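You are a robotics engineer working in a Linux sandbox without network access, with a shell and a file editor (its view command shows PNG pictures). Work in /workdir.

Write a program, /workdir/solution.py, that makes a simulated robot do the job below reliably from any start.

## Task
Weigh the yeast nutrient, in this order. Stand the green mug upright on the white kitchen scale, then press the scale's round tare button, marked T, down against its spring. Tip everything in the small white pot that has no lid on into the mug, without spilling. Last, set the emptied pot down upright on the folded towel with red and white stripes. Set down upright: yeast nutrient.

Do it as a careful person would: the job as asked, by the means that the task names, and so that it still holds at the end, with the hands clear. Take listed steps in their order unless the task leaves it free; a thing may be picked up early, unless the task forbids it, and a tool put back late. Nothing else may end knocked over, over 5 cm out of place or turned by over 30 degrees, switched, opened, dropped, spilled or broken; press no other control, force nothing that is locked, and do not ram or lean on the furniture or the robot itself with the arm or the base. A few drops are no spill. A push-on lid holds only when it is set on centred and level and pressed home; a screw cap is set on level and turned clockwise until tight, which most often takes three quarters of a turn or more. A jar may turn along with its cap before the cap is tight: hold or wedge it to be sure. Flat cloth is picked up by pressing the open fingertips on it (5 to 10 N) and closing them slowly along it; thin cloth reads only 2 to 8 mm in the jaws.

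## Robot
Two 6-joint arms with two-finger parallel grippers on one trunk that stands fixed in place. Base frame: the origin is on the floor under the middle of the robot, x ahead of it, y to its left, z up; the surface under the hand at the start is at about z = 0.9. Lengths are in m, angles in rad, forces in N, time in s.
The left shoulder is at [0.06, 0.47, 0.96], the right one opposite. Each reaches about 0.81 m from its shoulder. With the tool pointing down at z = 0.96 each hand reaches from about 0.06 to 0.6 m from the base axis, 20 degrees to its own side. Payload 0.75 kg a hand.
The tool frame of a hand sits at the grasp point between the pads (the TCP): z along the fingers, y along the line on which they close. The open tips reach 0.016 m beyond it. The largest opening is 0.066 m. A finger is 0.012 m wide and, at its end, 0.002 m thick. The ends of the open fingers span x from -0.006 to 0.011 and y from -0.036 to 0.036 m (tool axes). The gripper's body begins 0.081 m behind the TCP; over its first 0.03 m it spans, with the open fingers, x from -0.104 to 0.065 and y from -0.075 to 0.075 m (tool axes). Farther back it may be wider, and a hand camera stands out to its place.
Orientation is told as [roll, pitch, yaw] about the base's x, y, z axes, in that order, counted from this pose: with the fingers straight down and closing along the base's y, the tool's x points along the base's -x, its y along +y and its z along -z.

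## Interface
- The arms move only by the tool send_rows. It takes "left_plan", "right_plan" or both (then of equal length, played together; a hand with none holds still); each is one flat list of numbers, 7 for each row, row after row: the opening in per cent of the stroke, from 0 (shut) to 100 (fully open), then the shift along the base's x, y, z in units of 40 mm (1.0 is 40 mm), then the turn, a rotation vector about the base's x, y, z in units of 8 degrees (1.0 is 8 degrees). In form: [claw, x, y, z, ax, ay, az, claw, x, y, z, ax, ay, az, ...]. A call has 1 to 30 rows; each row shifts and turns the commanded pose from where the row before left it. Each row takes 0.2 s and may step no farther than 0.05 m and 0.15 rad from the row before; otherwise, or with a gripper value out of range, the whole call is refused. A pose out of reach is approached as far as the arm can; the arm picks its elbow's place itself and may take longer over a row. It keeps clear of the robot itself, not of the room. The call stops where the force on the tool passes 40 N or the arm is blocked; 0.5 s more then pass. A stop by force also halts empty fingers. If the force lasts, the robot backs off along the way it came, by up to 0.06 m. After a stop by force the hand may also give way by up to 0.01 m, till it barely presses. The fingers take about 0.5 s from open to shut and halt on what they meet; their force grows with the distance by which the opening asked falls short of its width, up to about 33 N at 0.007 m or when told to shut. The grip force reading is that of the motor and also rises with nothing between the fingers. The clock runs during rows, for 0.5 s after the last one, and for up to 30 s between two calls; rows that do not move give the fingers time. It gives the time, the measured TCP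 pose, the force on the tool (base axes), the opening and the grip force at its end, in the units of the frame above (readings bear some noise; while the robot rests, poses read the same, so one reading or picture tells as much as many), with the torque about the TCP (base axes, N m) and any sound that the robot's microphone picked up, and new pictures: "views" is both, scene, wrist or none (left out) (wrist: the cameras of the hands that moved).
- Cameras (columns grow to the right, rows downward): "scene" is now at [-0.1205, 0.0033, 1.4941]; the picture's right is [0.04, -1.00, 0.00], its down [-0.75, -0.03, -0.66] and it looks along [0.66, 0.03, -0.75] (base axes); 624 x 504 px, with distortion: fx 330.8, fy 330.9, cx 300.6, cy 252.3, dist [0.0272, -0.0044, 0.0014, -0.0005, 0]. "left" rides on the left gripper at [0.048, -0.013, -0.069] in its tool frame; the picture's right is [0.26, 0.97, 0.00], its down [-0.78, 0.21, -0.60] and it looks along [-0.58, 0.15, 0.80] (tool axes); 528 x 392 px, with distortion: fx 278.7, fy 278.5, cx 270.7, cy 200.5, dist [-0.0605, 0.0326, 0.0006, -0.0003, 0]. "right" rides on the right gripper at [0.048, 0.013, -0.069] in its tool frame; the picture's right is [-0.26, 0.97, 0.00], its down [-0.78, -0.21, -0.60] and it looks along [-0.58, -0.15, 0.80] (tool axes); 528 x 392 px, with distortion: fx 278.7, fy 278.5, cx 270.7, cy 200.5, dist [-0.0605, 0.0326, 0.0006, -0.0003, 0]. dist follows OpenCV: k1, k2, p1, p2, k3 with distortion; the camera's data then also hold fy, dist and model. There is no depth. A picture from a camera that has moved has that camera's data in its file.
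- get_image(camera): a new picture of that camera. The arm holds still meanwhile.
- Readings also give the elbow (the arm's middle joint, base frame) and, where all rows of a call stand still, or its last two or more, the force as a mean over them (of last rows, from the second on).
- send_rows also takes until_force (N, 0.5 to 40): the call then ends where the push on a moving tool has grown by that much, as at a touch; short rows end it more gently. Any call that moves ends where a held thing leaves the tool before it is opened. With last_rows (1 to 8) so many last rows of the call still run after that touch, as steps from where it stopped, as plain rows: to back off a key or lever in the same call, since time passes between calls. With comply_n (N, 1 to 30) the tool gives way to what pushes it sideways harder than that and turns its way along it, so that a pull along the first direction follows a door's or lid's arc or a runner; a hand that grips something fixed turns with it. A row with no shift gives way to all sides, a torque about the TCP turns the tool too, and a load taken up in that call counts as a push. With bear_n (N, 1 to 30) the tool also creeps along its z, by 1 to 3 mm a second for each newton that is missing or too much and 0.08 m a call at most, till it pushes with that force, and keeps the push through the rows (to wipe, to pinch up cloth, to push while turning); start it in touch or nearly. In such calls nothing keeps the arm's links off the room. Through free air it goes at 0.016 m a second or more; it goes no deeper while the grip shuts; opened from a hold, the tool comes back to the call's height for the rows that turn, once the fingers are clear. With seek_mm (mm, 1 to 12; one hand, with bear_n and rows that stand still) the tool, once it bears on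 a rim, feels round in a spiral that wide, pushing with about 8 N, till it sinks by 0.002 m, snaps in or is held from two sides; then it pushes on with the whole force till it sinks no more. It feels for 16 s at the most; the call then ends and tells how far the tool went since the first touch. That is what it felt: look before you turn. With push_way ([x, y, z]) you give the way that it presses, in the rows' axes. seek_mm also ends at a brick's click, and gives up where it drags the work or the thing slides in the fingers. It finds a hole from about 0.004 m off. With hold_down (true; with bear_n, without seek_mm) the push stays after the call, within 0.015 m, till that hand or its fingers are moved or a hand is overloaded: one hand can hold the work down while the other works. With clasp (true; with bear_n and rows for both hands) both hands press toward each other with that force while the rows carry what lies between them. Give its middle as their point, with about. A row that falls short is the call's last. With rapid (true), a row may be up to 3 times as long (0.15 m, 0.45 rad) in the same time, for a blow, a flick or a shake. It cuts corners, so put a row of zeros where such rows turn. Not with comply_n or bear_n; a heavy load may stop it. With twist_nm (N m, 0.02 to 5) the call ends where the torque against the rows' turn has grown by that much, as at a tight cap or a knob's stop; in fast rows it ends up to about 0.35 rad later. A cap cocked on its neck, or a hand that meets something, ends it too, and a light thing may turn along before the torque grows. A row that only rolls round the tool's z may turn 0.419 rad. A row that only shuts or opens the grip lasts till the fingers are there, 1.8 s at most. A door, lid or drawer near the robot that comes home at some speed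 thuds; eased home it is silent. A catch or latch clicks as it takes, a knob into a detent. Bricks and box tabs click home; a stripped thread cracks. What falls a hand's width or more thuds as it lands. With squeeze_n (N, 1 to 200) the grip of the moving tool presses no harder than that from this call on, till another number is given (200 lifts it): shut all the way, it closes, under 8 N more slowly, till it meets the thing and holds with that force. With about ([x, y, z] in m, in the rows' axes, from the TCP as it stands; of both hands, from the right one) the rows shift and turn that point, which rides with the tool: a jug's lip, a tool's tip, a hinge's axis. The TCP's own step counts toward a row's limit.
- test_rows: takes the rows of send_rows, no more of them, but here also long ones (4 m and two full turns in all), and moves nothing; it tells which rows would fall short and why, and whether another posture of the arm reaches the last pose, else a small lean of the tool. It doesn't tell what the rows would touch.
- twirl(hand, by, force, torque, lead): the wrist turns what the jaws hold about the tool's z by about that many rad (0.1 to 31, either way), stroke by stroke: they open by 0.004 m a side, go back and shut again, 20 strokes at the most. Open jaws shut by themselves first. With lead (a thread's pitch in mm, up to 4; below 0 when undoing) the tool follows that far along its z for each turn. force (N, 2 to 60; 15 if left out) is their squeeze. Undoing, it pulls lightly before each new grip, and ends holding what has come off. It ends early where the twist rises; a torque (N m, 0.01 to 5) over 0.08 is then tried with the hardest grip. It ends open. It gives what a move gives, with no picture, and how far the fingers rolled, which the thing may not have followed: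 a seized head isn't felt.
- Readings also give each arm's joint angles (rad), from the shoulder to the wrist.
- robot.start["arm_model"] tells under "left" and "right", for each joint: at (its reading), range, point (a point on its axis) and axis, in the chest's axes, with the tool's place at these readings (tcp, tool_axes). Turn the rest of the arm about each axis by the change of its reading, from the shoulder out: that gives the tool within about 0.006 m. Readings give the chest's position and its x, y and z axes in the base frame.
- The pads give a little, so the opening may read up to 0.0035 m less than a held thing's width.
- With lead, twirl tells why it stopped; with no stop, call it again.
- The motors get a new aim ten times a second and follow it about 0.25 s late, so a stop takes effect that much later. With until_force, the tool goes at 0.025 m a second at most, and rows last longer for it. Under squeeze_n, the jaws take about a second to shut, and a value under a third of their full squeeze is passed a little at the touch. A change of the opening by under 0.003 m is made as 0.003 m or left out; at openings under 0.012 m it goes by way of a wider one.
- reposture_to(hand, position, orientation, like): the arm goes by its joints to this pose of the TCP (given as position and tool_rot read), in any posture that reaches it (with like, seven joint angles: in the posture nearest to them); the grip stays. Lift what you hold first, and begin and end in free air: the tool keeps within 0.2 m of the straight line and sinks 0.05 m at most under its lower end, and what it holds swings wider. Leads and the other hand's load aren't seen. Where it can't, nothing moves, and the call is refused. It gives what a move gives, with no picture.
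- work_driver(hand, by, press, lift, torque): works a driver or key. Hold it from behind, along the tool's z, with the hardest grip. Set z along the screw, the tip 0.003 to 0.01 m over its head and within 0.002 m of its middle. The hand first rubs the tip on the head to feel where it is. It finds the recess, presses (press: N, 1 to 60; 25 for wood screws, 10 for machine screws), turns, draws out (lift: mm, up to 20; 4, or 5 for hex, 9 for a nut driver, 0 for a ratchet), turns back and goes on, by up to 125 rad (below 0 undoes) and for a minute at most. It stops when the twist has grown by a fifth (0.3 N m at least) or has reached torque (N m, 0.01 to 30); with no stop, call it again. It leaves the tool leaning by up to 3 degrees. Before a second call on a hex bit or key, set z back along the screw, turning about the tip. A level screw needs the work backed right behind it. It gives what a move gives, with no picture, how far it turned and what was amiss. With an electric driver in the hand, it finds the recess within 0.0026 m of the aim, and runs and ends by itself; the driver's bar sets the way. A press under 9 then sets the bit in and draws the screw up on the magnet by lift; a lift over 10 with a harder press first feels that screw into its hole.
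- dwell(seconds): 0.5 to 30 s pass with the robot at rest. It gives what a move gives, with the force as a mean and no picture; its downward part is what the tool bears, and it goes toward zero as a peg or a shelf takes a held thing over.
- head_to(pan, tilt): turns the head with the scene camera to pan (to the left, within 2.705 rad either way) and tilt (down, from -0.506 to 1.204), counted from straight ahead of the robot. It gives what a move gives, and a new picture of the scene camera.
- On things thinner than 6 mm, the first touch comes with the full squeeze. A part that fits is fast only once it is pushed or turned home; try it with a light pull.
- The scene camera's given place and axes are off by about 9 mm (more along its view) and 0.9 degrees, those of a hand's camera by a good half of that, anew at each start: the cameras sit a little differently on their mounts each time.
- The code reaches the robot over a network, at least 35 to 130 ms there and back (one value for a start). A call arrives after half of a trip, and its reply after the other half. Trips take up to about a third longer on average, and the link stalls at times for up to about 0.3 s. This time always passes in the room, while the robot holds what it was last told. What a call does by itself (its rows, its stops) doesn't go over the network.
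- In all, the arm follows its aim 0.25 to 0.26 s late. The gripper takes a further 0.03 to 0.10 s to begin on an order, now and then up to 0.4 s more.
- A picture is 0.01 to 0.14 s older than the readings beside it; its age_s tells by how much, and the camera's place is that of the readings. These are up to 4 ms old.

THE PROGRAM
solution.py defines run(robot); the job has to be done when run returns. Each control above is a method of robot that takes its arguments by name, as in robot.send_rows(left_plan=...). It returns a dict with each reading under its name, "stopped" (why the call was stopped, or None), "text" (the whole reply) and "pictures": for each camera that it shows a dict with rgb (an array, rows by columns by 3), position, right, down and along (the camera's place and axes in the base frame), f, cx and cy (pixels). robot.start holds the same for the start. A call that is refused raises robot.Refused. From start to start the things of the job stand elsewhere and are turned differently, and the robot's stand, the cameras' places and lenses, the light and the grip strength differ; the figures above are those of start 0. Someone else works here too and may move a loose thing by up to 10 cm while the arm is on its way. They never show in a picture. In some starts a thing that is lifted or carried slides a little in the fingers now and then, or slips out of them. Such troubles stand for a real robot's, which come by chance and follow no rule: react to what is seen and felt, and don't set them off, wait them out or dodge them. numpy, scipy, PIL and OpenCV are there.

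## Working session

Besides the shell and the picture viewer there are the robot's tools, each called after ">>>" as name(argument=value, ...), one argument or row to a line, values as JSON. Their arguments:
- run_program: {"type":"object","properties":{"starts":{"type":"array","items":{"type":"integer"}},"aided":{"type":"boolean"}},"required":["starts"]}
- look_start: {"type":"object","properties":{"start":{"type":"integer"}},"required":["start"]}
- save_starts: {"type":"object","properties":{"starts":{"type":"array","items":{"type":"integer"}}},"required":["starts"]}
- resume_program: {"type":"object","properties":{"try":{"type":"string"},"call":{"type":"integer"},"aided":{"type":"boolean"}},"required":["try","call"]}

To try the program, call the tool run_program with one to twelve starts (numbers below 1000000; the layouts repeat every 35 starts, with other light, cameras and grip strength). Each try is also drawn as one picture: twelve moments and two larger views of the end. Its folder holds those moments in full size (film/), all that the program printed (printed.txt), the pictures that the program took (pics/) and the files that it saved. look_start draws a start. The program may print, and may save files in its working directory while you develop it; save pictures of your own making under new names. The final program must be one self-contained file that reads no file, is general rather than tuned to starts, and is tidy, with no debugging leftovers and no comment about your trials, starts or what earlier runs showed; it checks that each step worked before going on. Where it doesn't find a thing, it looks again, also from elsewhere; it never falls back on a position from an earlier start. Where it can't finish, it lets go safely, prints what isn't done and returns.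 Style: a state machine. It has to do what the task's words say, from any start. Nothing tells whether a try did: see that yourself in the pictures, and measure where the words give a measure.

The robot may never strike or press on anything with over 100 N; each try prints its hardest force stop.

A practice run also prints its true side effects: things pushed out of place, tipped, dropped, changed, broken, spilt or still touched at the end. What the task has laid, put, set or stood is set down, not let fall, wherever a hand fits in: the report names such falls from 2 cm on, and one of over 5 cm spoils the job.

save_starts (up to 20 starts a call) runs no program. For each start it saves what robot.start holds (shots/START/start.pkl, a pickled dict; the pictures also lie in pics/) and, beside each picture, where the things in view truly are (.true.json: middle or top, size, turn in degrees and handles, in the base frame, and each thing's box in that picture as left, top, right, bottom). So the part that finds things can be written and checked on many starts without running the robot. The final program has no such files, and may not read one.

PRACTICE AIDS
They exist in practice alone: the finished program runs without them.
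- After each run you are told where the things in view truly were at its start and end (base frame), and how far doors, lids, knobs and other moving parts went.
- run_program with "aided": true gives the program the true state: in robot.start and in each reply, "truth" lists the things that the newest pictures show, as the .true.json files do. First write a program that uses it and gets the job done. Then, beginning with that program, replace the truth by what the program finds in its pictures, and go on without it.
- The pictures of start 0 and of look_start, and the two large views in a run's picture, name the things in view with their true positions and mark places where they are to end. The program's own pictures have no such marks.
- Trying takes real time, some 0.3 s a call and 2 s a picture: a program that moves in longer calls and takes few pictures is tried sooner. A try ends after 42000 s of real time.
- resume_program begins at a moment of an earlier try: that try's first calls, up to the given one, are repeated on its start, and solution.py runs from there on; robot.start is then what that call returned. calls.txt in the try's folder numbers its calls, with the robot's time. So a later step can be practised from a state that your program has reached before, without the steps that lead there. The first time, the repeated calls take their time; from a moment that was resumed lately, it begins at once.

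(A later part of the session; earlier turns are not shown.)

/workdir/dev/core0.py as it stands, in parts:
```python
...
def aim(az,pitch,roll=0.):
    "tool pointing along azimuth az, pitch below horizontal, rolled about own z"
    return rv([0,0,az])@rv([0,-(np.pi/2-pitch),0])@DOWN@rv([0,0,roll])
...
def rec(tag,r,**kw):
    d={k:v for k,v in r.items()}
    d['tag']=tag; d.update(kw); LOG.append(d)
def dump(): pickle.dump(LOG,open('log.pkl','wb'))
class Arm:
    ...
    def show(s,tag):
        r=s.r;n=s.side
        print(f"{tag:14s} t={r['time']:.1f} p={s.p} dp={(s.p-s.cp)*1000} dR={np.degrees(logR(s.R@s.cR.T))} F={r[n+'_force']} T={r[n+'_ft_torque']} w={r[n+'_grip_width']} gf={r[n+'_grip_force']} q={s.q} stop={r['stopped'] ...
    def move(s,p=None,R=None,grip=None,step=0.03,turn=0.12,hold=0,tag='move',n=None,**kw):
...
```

View /workdir/runs/003_start0/film.png

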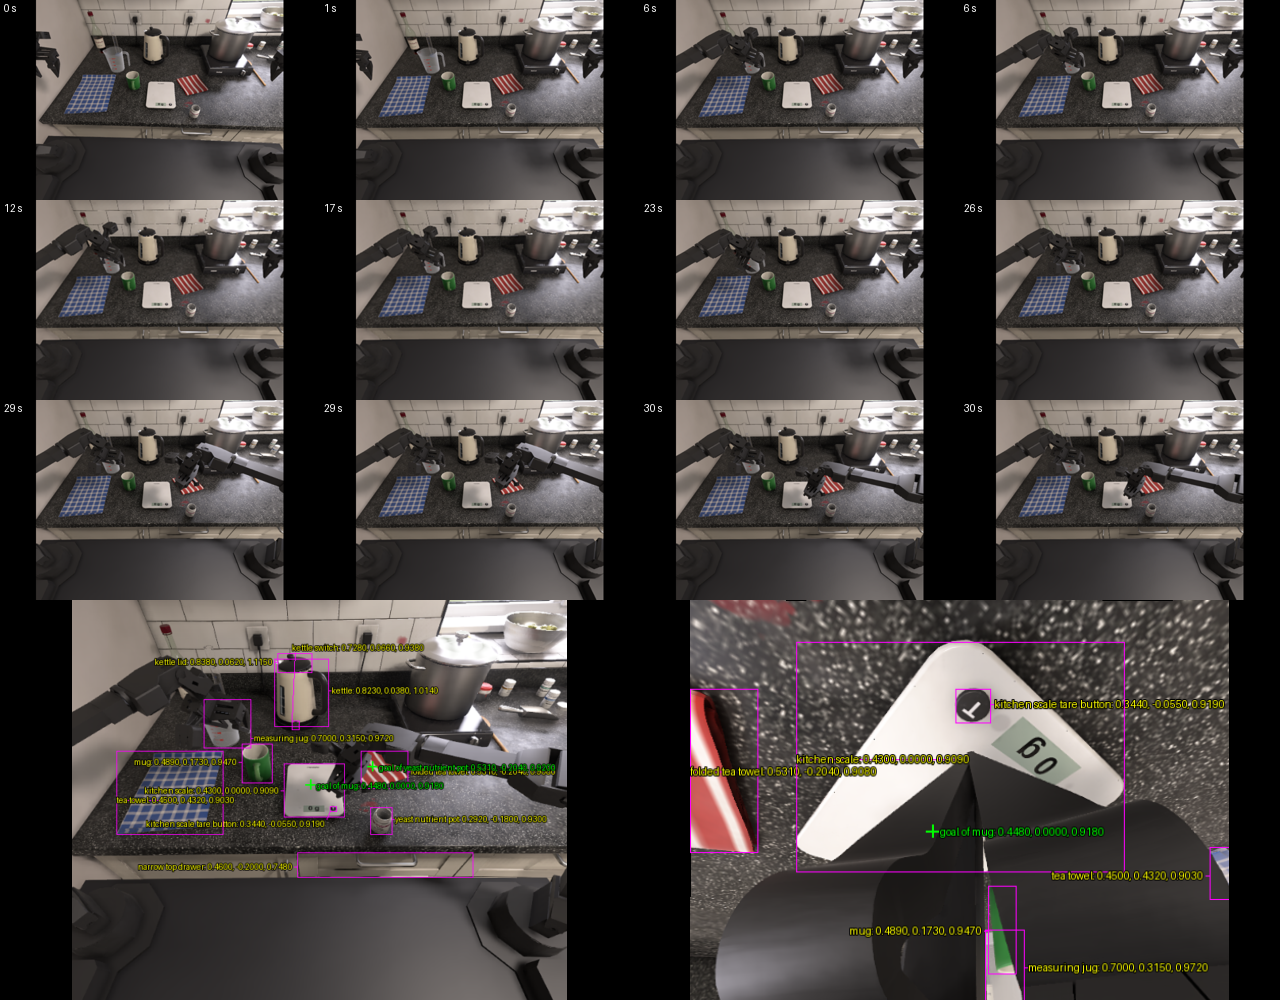

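```bash
cd /workdir; cat > dev/util.py <<'E'
import numpy as np, cv2, pickle, json, glob
from scipy.spatial.transform import Rotation as Rot
np.set_printoptions(precision=4,suppress=True,linewidth=160)
DOWN=np.diag([-1.,1.,-1.])
def rv(v): return Rot.from_rotvec(np.asarray(v,float)).as_matrix()
def logR(R): return Rot.from_matrix(R).as_rotvec()
def tool_R(rpy): return Rot.from_euler('xyz',rpy).as_matrix()@DOWN
def camR(p): return np.array([p['right'],p['down'],p['along']]).T
def K(p): return np.array([[p['f'],0,p['cx']],[0,p.get('fy',p['f']),p['cy']],[0,0,1.]])
def proj(p,X):
    X=np.asarray(X,float).reshape(-1,3)
    c=(X-p['position'])@camR(p)
    uv=cv2.projectPoints(c,np.zeros(3),np.zeros(3),K(p),np.array(p['dist'],float))[0][:,0]
    uv[c[:,2]<0.005]=np.nan
    return uv
def circ(c,r,n=60):
    a=np.linspace(0,2*np.pi,n)
    return np.c_[c[0]+r*np.cos(a),c[1]+r*np.sin(a),np.full(n,c[2])]
def draw(im,uv,col=(0,255,255),s=1):
    for u in uv:
        if np.isfinite(u).all() and abs(u).max()<5000: cv2.circle(im,(int(round(u[0]*s+(s-1)/2)),int(round(u[1]*s+(s-1)/2))),1,col,-1)
def tile(ims,cols,name):
    h=max(i.shape[0] for i in ims);w=max(i.shape[1] for i in ims)
    ims=[cv2.copyMakeBorder(i,0,h-i.shape[0],0,w-i.shape[1],0) for i in ims]
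    while len(ims)%cols: ims.append(np.zeros_like(ims[0]))
    cv2.imwrite(name,np.vstack([np.hstack(ims[k:k+cols]) for k in range(0,len(ims),cols)])[:,:,::-1])
E
cat > dev/a1.py <<'E'
from util import *
L=pickle.load(open('../runs/003_start0/log.pkl','rb'))
ims=[]
for d in L:
    for c,p in d.get('pictures',{}).items():
        if c=='scene' or (d['tag']=='start' and c=='right'): continue
        im=p['rgb'].copy()
        draw(im,proj(p,circ([0.489,0.173,0.995],0.039)))
        draw(im,proj(p,circ([0.344,-0.055,0.921],0.008,20)))
        draw(im,proj(p,circ([0.292,-0.18,0.96],0.021,30)))
        R=tool_R(d[c+'_tool_rot']);P=np.array(d[c+'_position']);w=d[c+'_grip_width']/2
        draw(im,proj(p,[P+R@[x,y,z] for y in(-w,w) for x in (-0.006,0,0.006) for z in (0,0.016)]),(255,0,0))
        print(d['tag'],c,R.T@(p['position']-P),(R.T@camR(p)).T.ravel())
        ims.append(im)
tile(ims,3,'z.png')
print(L[-1]['truth'])
E
cd dev; python3 a1.py
```

```text
start left [ 0.0483 -0.0131 -0.0695] [ 0.2556  0.9668  0.0021 -0.7748  0.2061 -0.5976 -0.5782  0.1512  0.8017]
overmug left [ 0.0478 -0.0132 -0.0698] [ 0.2561  0.9667 -0.0002 -0.7742  0.205  -0.5987 -0.5787  0.1535  0.8009]
roll90 left [ 0.0472 -0.0125 -0.0697] [ 0.2558  0.9668 -0.0015 -0.7762  0.2045 -0.5963 -0.5761  0.1536  0.8027]
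roll170 left [ 0.0475 -0.0123 -0.07  ] [ 0.2567  0.9665 -0.0011 -0.7767  0.2057 -0.5954 -0.5752  0.1537  0.8034]
overbtn right [ 0.0473  0.0132 -0.0689] [-0.2552  0.9668  0.0015 -0.7761 -0.2039 -0.5968 -0.5768 -0.1535  0.8023]
overbtn2 right [ 0.0473  0.0131 -0.0689] [-0.2553  0.9668  0.0019 -0.7764 -0.2039 -0.5964 -0.5763 -0.1538  0.8027]
[{'name': 'mug', 'centre': [0.489, 0.173, 0.947], 'size': [0.116, 0.078, 0.095], 'yaw': -172.0, 'tilt': 0, 'foot_top_z': [0.9, 0.995], 'handles': [[0.436, 0.165, 0.955]]}, {'name': 'kitchen scale pan', 'top': [0.448, 0.0, 0.918], 'size': [0.146, 0.14], 'yaw': -90.0}, {'name': 'kitchen scale tare button', 'centre': [0.344, -0.055, 0.919], 'handles': [[0.344, -0.055, 0.921]], 'moves': 'slides', 'axis': [0.0, 0.0, -1.0], 'now': -0.0, 'shut_open': [0.0, 0.002]}, {'name': 'yeast nutrient pot', 'centre': [0.292, -0.18, 0.93], 'size': [0.048, 0.048, 0.06], 'yaw': -114.0, 'tilt': 0, 'foot_top_z': [0.9, 0.96]}, {'name': 'folded tea towel', 'centre': [0.531, -0.204, 0.908], 'size': [0.158, 0.164, 0.017], 'yaw': 109.0, 'tilt': 0, 'foot_top_z': [0.899, 0.917]}, {'name': 'kitchen scale', 'centre': [0.43, 0.0, 0.909], 'size': [0.17, 0.22, 0.018], 'yaw': -90.0, 'tilt': 0, 'foot_top_z': [0.9, 0.918]}, {'name': 'narrow top drawer', 'centre': [0.46, -0.2, 0.748], 'handles': [[0.215, -0.2, 0.831]], 'moves': 'slides', 'axis': [-1.0, 0.0, 0.0], 'now': 0.0, 'shut_open': [0.0, 0.42]}, {'name': 'measuring jug', 'centre': [0.7, 0.315, 0.972], 'size': [0.173, 0.12, 0.145], 'yaw': -90.0, 'tilt': 0, 'foot_top_z': [0.9, 1.045], 'handles': [[0.7, 0.235, 0.98]]}, {'name': 'tea towel', 'centre': [0.45, 0.432, 0.903], 'corners': [[0.623, 0.326, 0.901], [0.606, 0.553, 0.902], [0.275, 0.534, 0.901], [0.297, 0.304, 0.901]], 'top_z': 0.916, 'own_corners': [[0.275, 0.534,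 0.901], [0.278, 0.529, 0.903], [0.284, 0.531, 0.904], [0.289, 0.531, 0.906]], 'lies_open': 0.26}, {'name': 'kettle switch', 'centre': [0.728, 0.066, 0.938], 'handles': [[0.723, 0.066, 0.942]], 'moves': 'turns', 'axis': [0.0, -1.0, 0.0], 'pivot': [0.767, 0.066, 0.938], 'now': 0.0, 'shut_open': [0.0, 14.0]}, {'name': 'kettle lid', 'centre': [0.838, 0.062, 1.115], 'handles': [[0.845, 0.077, 1.138]], 'moves': 'turns', 'axis': [0.87, -0.5, 0.0], 'pivot': [0.808, 0.012, 1.115], 'now': -0.0, 'shut_open': [0.0, 82.0]}, {'name': 'kettle', 'centre': [0.823, 0.038, 1.014], 'size': [0.219, 0.156, 0.196], 'yaw': -120.0, 'tilt': 0, 'foot_top_z': [0.916, 1.112], 'handles': [[0.776, -0.043, 1.029]]}]
```

View /workdir/dev/z.png

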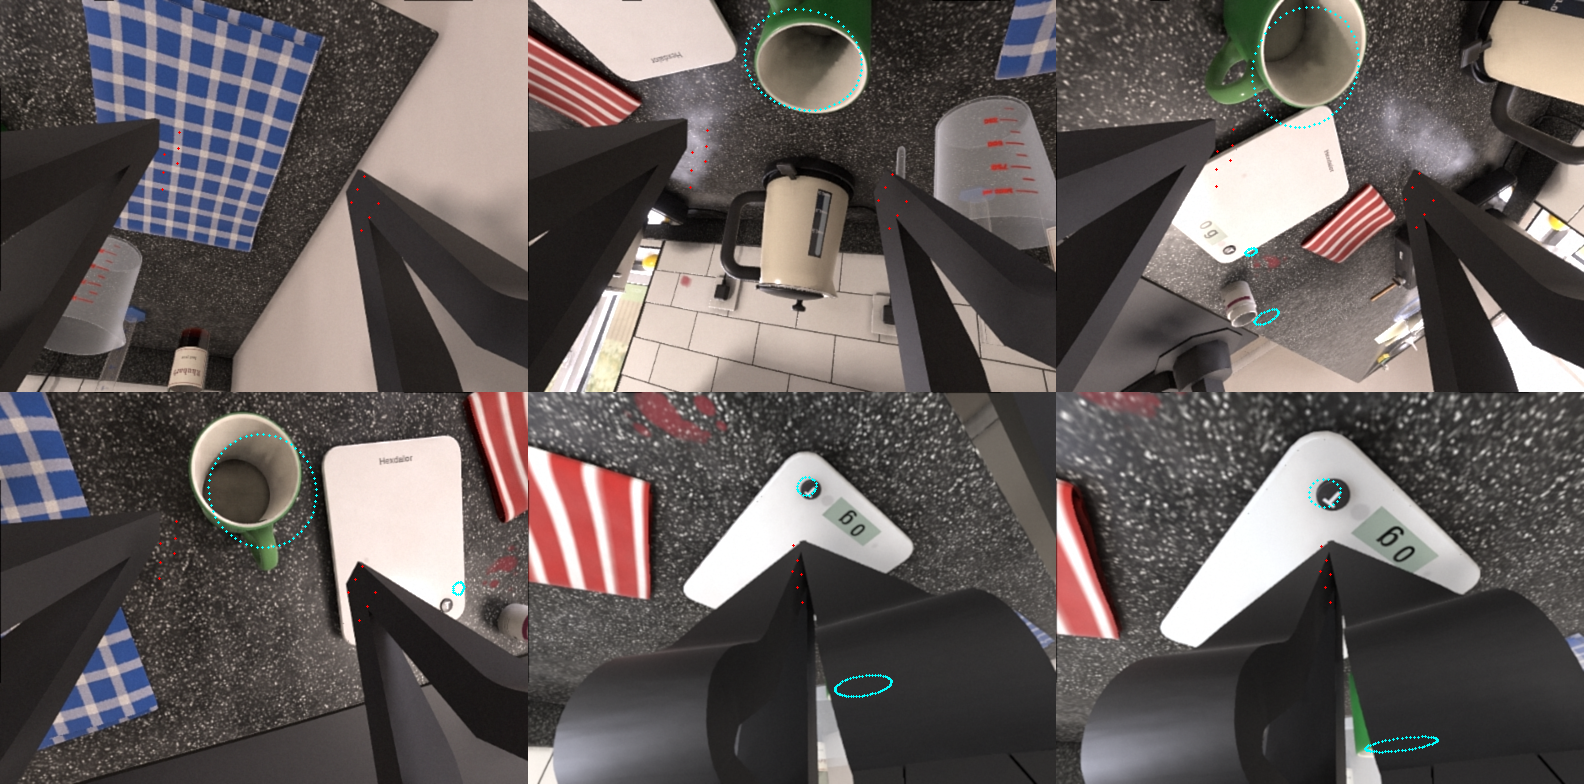

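```bash
cd /workdir; cat >> dev/core0.py <<'E'
SIGN={'left':-1,'right':1}
def shoulder(side): return np.array([0.06,-0.47*SIGN[side],0.96])
UA=np.array([0.06,0,0.3]);FA=0.3;TL=0.1998
def fk(side,q):
    s=SIGN[side];A=rv([0,0,s*q[0]])@rv([0,q[1],0]);B=A@rv([0,q[3],0])
    R=B@rv([0,0,s*q[4]])@rv([0,q[5],0])@rv([0,0,s*q[6]])
    return shoulder(side)+A@UA+B[:,2]*FA+R[:,2]*TL,R
def ik(side,p,R,near):
    s=SIGN[side];W=p-TL*R[:,2]-shoulder(side)
    a=np.arctan2(W[1],W[0]);r=np.hypot(W[0],W[1]);d=np.hypot(r,W[2]);U=np.linalg.norm(UA);off=np.arctan2(UA[0],UA[2])
    c=(d*d-U*U-FA*FA)/(2*U*FA)
    if abs(c)>1: return None
    e=np.arccos(c);q1=np.arctan2(r,W[2])-np.arctan2(FA*np.sin(e),U+FA*np.cos(e))-off;q3=e+off
    M=(rv([0,0,a])@rv([0,q1+q3,0])).T@R
    b=np.arccos(np.clip(M[2,2],-1,1));u=np.arctan2(M[1,2],M[0,2]);v=np.arctan2(M[2,1],-M[2,0])
    wrap=lambda x:(x+np.pi)%(2*np.pi)-np.pi
    sols=[np.array([s*a,q1,0,q3,s*wrap(u+k*np.pi),b*(1-2*k),s*wrap(v+k*np.pi)]) for k in (0,1)]
    return min(sols,key=lambda q:np.abs(q-near).sum())
def jmove(A,q,tag='jmove',hold=0,**kw):
    q0=ik(A.side,A.cp,A.cR,A.q)
    n=2
    while True:
        P=[fk(A.side,q0+(q-q0)*t) for t in np.linspace(0,1,n+1)]
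        if all(np.linalg.norm(b[0]-a[0])<0.04 and np.linalg.norm(logR(b[1]@a[1].T))<0.14 for a,b in zip(P,P[1:])) and np.abs(q-q0).max()/n<0.16: break
        n+=1
    rows=[[A.grip,*((b[0]-a[0])/0.04),*(logR(b[1]@a[1].T)/np.radians(8))] for a,b in zip(P,P[1:])]+[[A.grip,0,0,0,0,0,0]]*hold
    for k in range(0,len(rows),30):
        kk=dict(kw)
        if k+30<len(rows): kk.pop('views',None)
        A.r=A.robot.send_rows(**{A.side+'_plan':[float(x) for r in rows[k:k+30] for x in r]},**kk)
    A.cp,A.cR=P[-1]
    A.show(tag);rec(tag,A.r,side=A.side,cp=A.cp.copy(),cR=A.cR.copy(),cq=q)
    return min(p[0][2] for p in P)
E
cat > dev/e2.py <<'E'
def run(robot):
    rec('start',robot.start)
    T={t['name']:t for t in robot.start['truth']}
    C=np.array(T['kitchen scale pan']['top'])-[0.018,0,0]
    rng=np.random.default_rng(5)
    for side in ('right','left'):
        A=Arm(robot,side);home=A.q.copy();s=SIGN[side]
        print(fk(side,A.q),A.p,A.R)
        cam=np.array([0.048,0.013*s,-0.069])
        dirn=np.array([-0.58,-0.15*s,0.8])*np.cos(0.3)+np.array([0.78,0.21*s,0.6])*np.sin(0.3)
        az0=np.arctan2(*(C-shoulder(side))[1::-1])
        Q=[]
        while len(Q)<22:
            R=aim(az0+rng.uniform(-0.7,0.7),np.radians(rng.uniform(30,90)),rng.uniform(-2.8,2.8))
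            p=C-R@dirn*rng.uniform(0.23,0.3)-R@cam
            q=ik(side,p,R,np.array([0.8,0,0,1.5,0,1.2,0]))
            if q is None or p[2]<1.06 or q[3]<0.5 or q[5]<0.25 or q[5]>2.1 or abs(q[6])>2.85 or abs(q[4])>2: continue
            Q.append(q)
        Q.sort(key=lambda q:q[6])
        A.move(A.cp+[0,0,0.03],tag='up')
        for q in Q:
            jmove(A,q,tag='view',hold=2,views='wrist')
        A.move(A.cp+[0,0,0.05],tag='up')
        jmove(A,home)
    dump()
E
cat dev/core0.py dev/e2.py > solution.py
```

```text
(no output)
```

>>> run_program(
  starts=[0,35,70],
  aided=true,
)

```text
start 0: the program ran to its end; ended at 112 s after 50 calls; force stops 0; side effects: none; picture: runs/004_start0/film.png
truly, at the start (base frame, m): mug middle [0.489, 0.173, 0.947], turned -172.0 degrees; kitchen scale pan top [0.448, 0.0, 0.918], turned -90.0 degrees; kitchen scale tare button middle [0.344, -0.055, 0.919], slid to -0.0 (shut 0.0, open 0.002); yeast nutrient pot middle [0.292, -0.18, 0.93], turned -114.0 degrees; folded tea towel middle [0.531, -0.204, 0.908], turned 109.0 degrees; tea towel middle [0.45, 0.432, 0.903], its own corners [[0.275, 0.534, 0.901], [0.278, 0.529, 0.903], [0.284, 0.531, 0.904], [0.289, 0.531, 0.906]], 26% lying open; induction plate heat dial middle [0.619, -0.55, 0.937], turned to 210.0 degrees (shut 210.0, open 0.0)
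truly, at the end (base frame, m): mug middle [0.489, 0.173, 0.947], turned -172.0 degrees; kitchen scale pan top [0.448, 0.0, 0.918], turned -90.0 degrees; kitchen scale tare button middle [0.344, -0.055, 0.919], slid to -0.0 (shut 0.0, open 0.002); yeast nutrient pot middle [0.292, -0.18, 0.93], turned -114.0 degrees; folded tea towel middle [0.531, -0.204, 0.908], turned 109.0 degrees; tea towel middle [0.45, 0.432, 0.903], its own corners [[0.275, 0.534, 0.901], [0.278, 0.529, 0.903], [0.284, 0.531, 0.904], [0.289, 0.531, 0.906]], 26% lying open; induction plate heat dial middle [0.619, -0.55, 0.937], turned to 210.0 degrees (shut 210.0, open 0.0)
truly, parts that move: kitchen scale tare button slides from 0 (shut) to 2 (open) mm: -0 at the start, -0 to -0 on the way, -0 at the end; induction plate heat dial turns from 210 (shut) to 0 (open) degrees: 210 at the start, 210 to 210 on the way, 210 at the end; narrow top drawer slides from 0 (shut) to 420 (open) mm: 0 at the start, 0 to 0 on the way, 0 at the end; kettle switch turns from 0 (shut) to 14 (open) degrees: 0 at the start, 0 to 0 on the way, 0 at the end; kettle lid turns from 0 (shut) to 82 (open) degrees: -0 at the start, -0 to -0 on the way, -0 at the end
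0.     1.506 -0.387  1.119  0.935] stop=None
view           t=89.6 p=[0.3941 0.1052 1.0718] dp=[-1.2488  0.3288 -4.5437] dR=[1.0561 0.3002 0.3329] F=[-9.2, 6.3, -3.2] T=[0.21, 0.08, -0.1] w=0.0659 gf=0.1 q=[0.616 0.155 0.    1.497 0.628 1.098 0.963] stop=None
view           t=92.3 p=[0.2986 0.0557 1.0557] dp=[  1.424   -2.426  -14.6171] dR=[1.4967 0.5048 0.5047] F=[7.5, -15.9, 3.6] T=[0.0, 0.07, 0.09] w=0.0659 gf=0.1 q=[ 1.175  0.112  0.     1.541 -0.351  1.068  1.018] stop=None
view           t=94.5 p=[0.382  0.0539 1.1196] dp=[-1.0196  0.526  -2.6884] dR=[ 0.9854 -0.1099 -0.2016] F=[-12.4, 13.2, -11.2] T=[-0.05, -0.17, 0.01] w=0.0659 gf=0.1 q=[0.833 0.517 0.    0.651 0.216 1.719 1.054] stop=None
view           t=96.7 p=[0.33   0.0662 1.0706] dp=[  1.6825  -2.1951 -13.5762] dR=[2.0823 0.8042 0.3464] F=[11.4, -14.9, 6.3] T=[0.3, 0.29, -0.06] w=0.0659 gf=0.0 q=[ 0.988  0.08   0.     1.532 -0.019  0.99   1.278] stop=None
view           t=98.3 p=[0.3675 0.0495 1.071 ] dp=[-2.643   0.256  -6.8318] dR=[ 1.1133 -0.2365 -0.0565] F=[-14.3, 15.5, -9.7] T=[-0.16, -0.29, 0.0] w=0.0659 gf=0.2 q=[0.901 0.276 0.    1.232 0.11  1.21  1.293] stop=None
view           t=99.7 p=[0.3655 0.0286 1.068 ] dp=[-1.0513  1.776  -6.5409] dR=[ 1.137  -0.0222 -0.024 ] F=[-13.1, 20.3, -10.8] T=[-0.34, -0.13, -0.05] w=0.0659 gf=0.0 q=[ 0.977  0.403  0.     1.025 -0.03   1.37   1.393] stop=None
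view           t=101.7 p=[0.4087 0.0492 1.0525] dp=[  0.1167  -1.9022 -10.1219] dR=[ 1.7591  0.5859 -0.1508] F=[2.6, -4.9, 1.9] T=[0.11, -0.05, -0.03] w=0.0659 gf=0.0 q=[0.77  0.408 0.    1.101 0.318 1.271 1.623] stop=None
view           t=103.5 p=[0.386  0.0489 1.0906] dp=[  3.0794  -2.2756 -18.0043] dR=[2.4884 1.5467 0.351 ] F=[15.8, -17.2, 9.5] T=[0.24, 0.27, -0.14] w=0.0659 gf=0.1 q=[0.867 0.297 0.    1.147 0.127 1.23  2.182] stop=None
view           t=106.0 p=[0.461  0.1216 1.0677] dp=[-2.4068  0.3316  0.3362] dR=[ 1.3338  0.3236 -0.8055] F=[3.2, -1.4, 6.2] T=[0.23, 0.11, -0.31] w=0.0659 gf=0.0 q=[0.463 0.339 0.    1.295 0.785 1.223 2.407] stop=None
up             t=107.0 p=[0.4615 0.1211 1.1123] dp=[-1.9068 -0.1684 -5.0638] dR=[ 1.3304  1.0099 -0.3334] F=[-18.7, 9.3, -9.3] T=[-0.21, -0.13, 0.18] w=0.0659 gf=0.1 q=[0.463 0.344 0.    1.138 0.756 1.337 2.531] stop=None
jmove          t=111.6 p=[0.3046 0.4678 1.158 ] dp=[ 4.3562 -2.0975  0.2294] dR=[-0.1102  0.1485  0.2505] F=[11.5, -1.1, 10.2] T=[-0.08, -0.33, -0.02] w=0.0659 gf=0.1 q=[ 0.01  -0.319  0.     1.571  0.     1.902  0.014] stop=None

start 35: the program ran to its end; ended at 113 s after 50 calls; force stops 0; side effects: none; picture: runs/004_start35/film.png
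truly, at the start (base frame, m): mug middle [0.489, 0.173, 0.947], turned -172.0 degrees; kitchen scale pan top [0.448, 0.0, 0.918], turned -90.0 degrees; kitchen scale tare button middle [0.344, -0.055, 0.919], slid to -0.0 (shut 0.0, open 0.002); yeast nutrient pot middle [0.292, -0.18, 0.93], turned -114.0 degrees; folded tea towel middle [0.531, -0.204, 0.908], turned 109.0 degrees; tea towel middle [0.45, 0.432, 0.903], its own corners [[0.275, 0.534, 0.901], [0.278, 0.529, 0.903], [0.284, 0.531, 0.904], [0.289, 0.531, 0.906]], 26% lying open; induction plate heat dial middle [0.619, -0.55, 0.937], turned to 210.0 degrees (shut 210.0, open 0.0)
truly, at the end (base frame, m): mug middle [0.489, 0.173, 0.947], turned -172.0 degrees; kitchen scale pan top [0.448, 0.0, 0.918], turned -90.0 degrees; kitchen scale tare button middle [0.344, -0.055, 0.919], slid to -0.0 (shut 0.0, open 0.002); yeast nutrient pot middle [0.292, -0.18, 0.93], turned -114.0 degrees; folded tea towel middle [0.531, -0.204, 0.908], turned 109.0 degrees; tea towel middle [0.45, 0.432, 0.903], its own corners [[0.275, 0.534, 0.901], [0.278, 0.529, 0.903], [0.284, 0.531, 0.904], [0.289, 0.531, 0.906]], 26% lying open; induction plate heat dial middle [0.619, -0.55, 0.937], turned to 210.0 degrees (shut 210.0, open 0.0)
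truly, parts that move: kitchen scale tare button slides from 0 (shut) to 2 (open) mm: -0 at the start, -0 to -0 on the way, -0 at the end; induction plate heat dial turns from 210 (shut) to 0 (open) degrees: 210 at the start, 210 to 210 on the way, 210 at the end; narrow top drawer slides from 0 (shut) to 420 (open) mm: 0 at the start, 0 to 0 on the way, 0 at the end; kettle switch turns from 0 (shut) to 14 (open) degrees: 0 at the start, 0 to 0 on the way, 0 at the end; kettle lid turns from 0 (shut) to 82 (open) degrees: -0 at the start, -0 to -0 on the way, -0 at the end
134  0.     1.515 -0.386  1.112  0.939] stop=None
view           t=90.2 p=[0.3933 0.1049 1.072 ] dp=[-2.0488  0.0288 -4.3437] dR=[ 1.1956 -0.0151  0.2216] F=[-13.1, 7.4, -5.7] T=[0.03, -0.25, 0.11] w=0.066 gf=0.1 q=[0.62  0.154 0.    1.497 0.623 1.096 0.963] stop=None
view           t=93.0 p=[0.2978 0.0557 1.0551] dp=[  0.624   -2.426  -15.2171] dR=[1.51   0.5585 0.3322] F=[6.8, -16.4, 5.8] T=[0.31, 0.24, 0.14] w=0.066 gf=0.0 q=[ 1.175  0.11   0.     1.541 -0.346  1.068  1.014] stop=None
view           t=95.2 p=[0.3821 0.0534 1.1175] dp=[-0.9196  0.026  -4.7884] dR=[ 1.0697 -0.267   0.1983] F=[-20.2, 21.5, -17.6] T=[-0.22, -0.29, 0.08] w=0.066 gf=0.1 q=[0.834 0.508 0.    0.677 0.209 1.7   1.056] stop=None
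view           t=97.4 p=[0.3305 0.0664 1.069 ] dp=[  2.1825  -1.9951 -15.1762] dR=[2.0272 0.7901 0.5659] F=[10.7, -15.1, 6.7] T=[0.25, 0.27, -0.03] w=0.066 gf=0.1 q=[ 0.988  0.079  0.     1.539 -0.021  0.979  1.279] stop=None
view           t=99.0 p=[0.367 0.05  1.072] dp=[-3.143   0.756  -5.8318] dR=[ 1.2877 -0.3461  0.1173] F=[-13.0, 15.3, -9.7] T=[-0.24, -0.26, -0.01] w=0.066 gf=0.0 q=[0.902 0.272 0.    1.23  0.101 1.213 1.3  ] stop=None
view           t=100.4 p=[0.3658 0.0282 1.069 ] dp=[-0.7513  1.376  -5.5409] dR=[ 1.0335 -0.068   0.1952] F=[-12.0, 20.5, -12.2] T=[-0.34, -0.11, -0.04] w=0.066 gf=0.1 q=[ 0.977  0.403  0.     1.019 -0.031  1.372  1.396] stop=None
view           t=102.4 p=[0.4086 0.0486 1.0498] dp=[  0.0167  -2.5022 -12.8219] dR=[ 2.0248  0.7123 -0.0161] F=[10.6, -11.8, 7.1] T=[0.37, 0.18, -0.15] w=0.066 gf=0.0 q=[0.771 0.412 0.    1.105 0.314 1.267 1.627] stop=None
view           t=104.3 p=[0.3863 0.048  1.0885] dp=[  3.3794  -3.1756 -20.1043] dR=[2.4353 1.5615 0.2353] F=[16.0, -17.8, 8.5] T=[0.27, 0.32, -0.09] w=0.066 gf=0.0 q=[0.866 0.298 0.    1.152 0.131 1.223 2.176] stop=None
view           t=107.0 p=[0.4625 0.1212 1.0645] dp=[-0.9068 -0.0684 -2.8638] dR=[ 1.2123  0.0327 -0.5834] F=[-4.1, 0.9, 1.9] T=[0.01, -0.29, 0.21] w=0.066 gf=0.0 q=[0.463 0.34  0.    1.302 0.787 1.213 2.4  ] stop=None
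up             t=107.9 p=[0.4612 0.1212 1.1097] dp=[-2.2068 -0.0684 -7.6638] dR=[ 1.3304  1.0099 -0.3334] F=[-17.7, 8.2, -9.2] T=[-0.23, -0.19, 0.19] w=0.066 gf=0.1 q=[0.463 0.342 0.    1.148 0.757 1.33  2.524] stop=None
jmove          t=112.5 p=[0.3054 0.4679 1.1565] dp=[ 5.1562 -1.9975 -1.2706] dR=[-0.3391  0.0331  0.3099] F=[12.1, -0.6, 9.4] T=[-0.09, -0.29, 0.01] w=0.066 gf=0.0 q=[ 0.005 -0.319  0.     1.576  0.003  1.897  0.01 ] stop=None

start 70: the program ran to its end; ended at 111 s after 50 calls; force stops 0; side effects: none; picture: runs/004_start70/film.png
truly, at the start (base frame, m): mug middle [0.489, 0.173, 0.947], turned -172.0 degrees; kitchen scale pan top [0.448, 0.0, 0.918], turned -90.0 degrees; kitchen scale tare button middle [0.344, -0.055, 0.919], slid to -0.0 (shut 0.0, open 0.002); yeast nutrient pot middle [0.292, -0.18, 0.93], turned -114.0 degrees; folded tea towel middle [0.531, -0.204, 0.908], turned 109.0 degrees; tea towel middle [0.45, 0.432, 0.903], its own corners [[0.275, 0.534, 0.901], [0.278, 0.529, 0.903], [0.284, 0.531, 0.904], [0.289, 0.531, 0.906]], 26% lying open; induction plate heat dial middle [0.619, -0.55, 0.937], turned to 210.0 degrees (shut 210.0, open 0.0)
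truly, at the end (base frame, m): mug middle [0.489, 0.173, 0.947], turned -172.0 degrees; kitchen scale pan top [0.448, 0.0, 0.918], turned -90.0 degrees; kitchen scale tare button middle [0.344, -0.055, 0.919], slid to -0.0 (shut 0.0, open 0.002); yeast nutrient pot middle [0.292, -0.18, 0.93], turned -114.0 degrees; folded tea towel middle [0.531, -0.204, 0.908], turned 109.0 degrees; tea towel middle [0.45, 0.432, 0.903], its own corners [[0.275, 0.534, 0.901], [0.278, 0.529, 0.903], [0.284, 0.531, 0.904], [0.289, 0.531, 0.906]], 26% lying open; induction plate heat dial middle [0.619, -0.55, 0.937], turned to 210.0 degrees (shut 210.0, open 0.0)
truly, parts that move: kitchen scale tare button slides from 0 (shut) to 2 (open) mm: -0 at the start, -0 to -0 on the way, -0 at the end; induction plate heat dial turns from 210 (shut) to 0 (open) degrees: 210 at the start, 210 to 210 on the way, 210 at the end; narrow top drawer slides from 0 (shut) to 420 (open) mm: 0 at the start, 0 to 0 on the way, 0 at the end; kettle switch turns from 0 (shut) to 14 (open) degrees: 0 at the start, 0 to 0 on the way, 0 at the end; kettle lid turns from 0 (shut) to 82 (open) degrees: -0 at the start, -0 to -0 on the way, -0 at the end
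.143  0.     1.504 -0.386  1.115  0.934] stop=None
view           t=89.2 p=[0.3935 0.104  1.0741] dp=[-1.8488 -0.8712 -2.2437] dR=[ 1.0616 -0.3883  0.1409] F=[0.6, -1.4, 4.9] T=[0.26, 0.11, -0.28] w=0.0661 gf=0.0 q=[0.621 0.154 0.    1.492 0.621 1.094 0.963] stop=None
view           t=92.0 p=[0.2967 0.0548 1.0567] dp=[ -0.476   -3.326  -13.6171] dR=[1.764  0.3256 0.3908] F=[6.2, -13.9, 2.7] T=[0.2, 0.2, 0.07] w=0.0661 gf=0.0 q=[ 1.182  0.113  0.     1.536 -0.356  1.075  1.021] stop=None
view           t=94.1 p=[0.382  0.0522 1.1188] dp=[-1.0196 -1.174  -3.4884] dR=[ 1.0781 -0.3263 -0.0877] F=[-19.1, 21.8, -16.9] T=[-0.23, -0.28, 0.11] w=0.0661 gf=0.1 q=[0.834 0.52  0.    0.651 0.213 1.716 1.056] stop=None
view           t=96.3 p=[0.3314 0.0664 1.0687] dp=[  3.0825  -1.9951 -15.4762] dR=[1.7587 0.8787 0.4669] F=[11.0, -14.3, 6.9] T=[0.26, 0.31, -0.02] w=0.0661 gf=0.1 q=[ 0.984  0.08   0.     1.539 -0.016  0.977  1.276] stop=None
view           t=97.9 p=[0.3676 0.0502 1.0725] dp=[-2.543   0.956  -5.3318] dR=[ 1.0902 -0.1851 -0.1716] F=[-13.2, 15.1, -10.2] T=[-0.23, -0.31, 0.04] w=0.0661 gf=0.0 q=[0.899 0.274 0.    1.229 0.11  1.215 1.29 ] stop=None
view           t=99.2 p=[0.3659 0.0303 1.0689] dp=[-0.6513  3.476  -5.6409] dR=[0.9853 0.0365 0.2516] F=[-12.3, 20.0, -11.7] T=[-0.31, -0.2, -0.04] w=0.0661 gf=0.0 q=[ 0.974  0.398  0.     1.03  -0.03   1.368  1.395] stop=None
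view           t=101.2 p=[0.4081 0.0486 1.0555] dp=[-0.4833 -2.5022 -7.1219] dR=[ 1.4316  0.2267 -0.0347] F=[8.2, -8.2, 7.5] T=[0.34, 0.19, -0.15] w=0.0661 gf=0.1 q=[0.771 0.403 0.    1.101 0.316 1.267 1.627] stop=None
view           t=103.0 p=[0.386  0.0484 1.0899] dp=[  3.0794  -2.7756 -18.7043] dR=[2.4482 1.2202 0.1948] F=[16.0, -17.3, 9.7] T=[0.26, 0.28, -0.09] w=0.0661 gf=0.0 q=[0.867 0.293 0.    1.155 0.127 1.222 2.178] stop=None
view           t=105.6 p=[0.4603 0.1197 1.0667] dp=[-3.1068 -1.5684 -0.6638] dR=[ 1.291   0.2865 -0.6905] F=[3.7, -3.0, 7.0] T=[0.21, 0.11, -0.31] w=0.0661 gf=0.1 q=[0.468 0.339 0.    1.299 0.785 1.218 2.409] stop=None
up             t=106.5 p=[0.4597 0.1202 1.1127] dp=[-3.7068 -1.0684 -4.6638] dR=[ 1.2682  1.0772 -0.346 ] F=[-19.4, 8.8, -8.7] T=[-0.2, -0.19, 0.2] w=0.0661 gf=0.1 q=[0.466 0.34  0.    1.141 0.754 1.333 2.534] stop=None
jmove          t=111.1 p=[0.3053 0.4685 1.1553] dp=[ 5.0562 -1.3975 -2.4706] dR=[-0.2822  0.3776  0.081 ] F=[11.5, -1.5, 9.1] T=[-0.13, -0.33, -0.01] w=0.0661 gf=0.0 q=[ 0.003 -0.318  0.     1.58   0.003  1.897  0.005] stop=None
```

```bash
cd /workdir/dev; cat > a2.py <<'E'
from util import *
L=pickle.load(open('../runs/004_start0/log.pkl','rb'))
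ims=[]
V=[d for d in L if d['tag']=='view']
for d in V[:22:3]+V[22::6]:
    p=d['pictures'][d['side']]
    im=p['rgb'].copy()
    o=np.array([[x,y,0.918] for x in np.linspace(0.32,0.54,30) for y in(-0.085,0.085)]+[[x,y,0.918] for y in np.linspace(-0.085,0.085,30) for x in(0.32,0.54)])
    draw(im,proj(p,o))
    ims.append(im)
tile(ims,4,'z.png')
prev=None
for d in V[:22]:
    q=np.array(d[d['side']+'_joint angles'])
    if prev is not None: print(np.sign(d['cq']-prev)[[0,1,3,4,5,6]],np.degrees(q-d['cq'])[[0,1,3,4,5,6]].round(2),((np.array(d[d['side']+'_position'])-d['cp'])*1000).round(1),d['cq'][[1,3]].round(2))
    prev=d['cq']
E
python3 a2.py
```

```text
[-1.  1. -1.  1.  1.  1.] [-0.06  2.03 -3.27  0.27  2.45 -0.15] [-0.3  0.1 -3. ] [0.65 0.55]
[-1. -1.  1.  1. -1.  1.] [-0.28  2.54 -0.96  0.51  1.41 -0.78] [  2.2   1.6 -17.8] [0.17 1.41]
[ 1. -1.  1. -1. -1.  1.] [-0.48  2.71 -1.52  1.05  1.73 -1.1 ] [  3.3   2.1 -17.4] [0.17 1.42]
[ 1.  1. -1. -1.  1.  1.] [-0.32  0.3   0.15  0.9   0.12 -0.62] [-0.7 -0.9 -4.1] [0.26 1.27]
[-1.  1. -1.  1.  1.  1.] [ 0.03  0.2   0.37  0.49 -0.03 -0.7 ] [-1.4  1.1 -4.1] [0.48 0.78]
[ 1. -1.  1. -1. -1.  1.] [-0.16  2.6  -0.7   0.57  0.68 -0.3 ] [  2.5   4.3 -19. ] [0.3  1.07]
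[-1. -1.  1.  1. -1.  1.] [ 0.22  1.74  0.29 -0.17 -0.09  0.03] [  0.6   2.  -16.6] [0.21 1.38]
[ 1.  1. -1. -1.  1.  1.] [-0.26  0.34  0.08  0.29  0.12 -0.27] [ 1.2 -1.2 -3. ] [0.58 0.68]
[-1. -1.  1.  1. -1.  1.] [-0.08  1.97  0.17  0.09  0.09 -0.29] [  1.9   1.1 -17.3] [0.12 1.5 ]
[ 1.  1. -1. -1.  1.  1.] [-0.28 -0.54  1.76  0.32 -1.04 -0.35] [-0.  -2.8 -4.5] [0.34 1.02]
[ 1. -1.  1. -1. -1.  1.] [ 0.11  2.42 -0.55 -0.13  0.29 -0.07] [  0.7   4.5 -18. ] [0.28 1.23]
[-1.  1. -1.  1.  1.  1.] [ 0.46  0.51 -0.06 -0.56  0.28 -0.19] [-1.5  1.5 -3.6] [0.4  0.88]
[ 1. -1.  1. -1. -1.  1.] [ 0.24  2.51 -0.66 -0.23  0.65 -0.15] [  0.6   4.5 -18.2] [0.35 1.13]
[-1.  1. -1.  1.  1.  1.] [ 0.26 -0.34  1.37 -0.81 -0.7  -0.15] [-0.9 -0.7 -3.3] [0.64 0.59]
[ 1. -1.  1. -1. -1.  1.] [ 0.23  2.15 -0.23 -0.69  0.37  0.63] [  1.6   2.5 -16.6] [0.   1.67]
[-1.  1. -1.  1.  1.  1.] [ 0.21 -0.01  1.04 -0.78 -0.43  0.04] [ 0.  -1.  -4.4] [0.61 0.64]
[-1. -1. -1.  1.  1.  1.] [ 0.25  1.84 -2.12 -0.81  1.79 -0.42] [ 0.3  0.8 -6.3] [0.59 0.53]
[-1. -1.  1.  1. -1.  1.] [ 0.59  2.3  -0.27 -1.13  0.45  0.79] [  0.    2.6 -21.6] [0.38 1.11]
[ 1.  1. -1. -1.  1.  1.] [ 0.13  1.43 -1.37 -0.11  1.09 -0.34] [ 0.   2.3 -5.6] [0.4  1.09]
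[-1. -1.  1.  1. -1.  1.] [ 0.66  1.99 -0.54 -1.24  1.66  0.91] [ -1.2   2.6 -15.9] [-0.07  1.74]
[-1.  1. -1.  1.  1.  1.] [ 0.5   0.45 -0.09 -0.76  0.75  0.6 ] [-2.5 -0.3 -5.3] [0.15 1.47]
```

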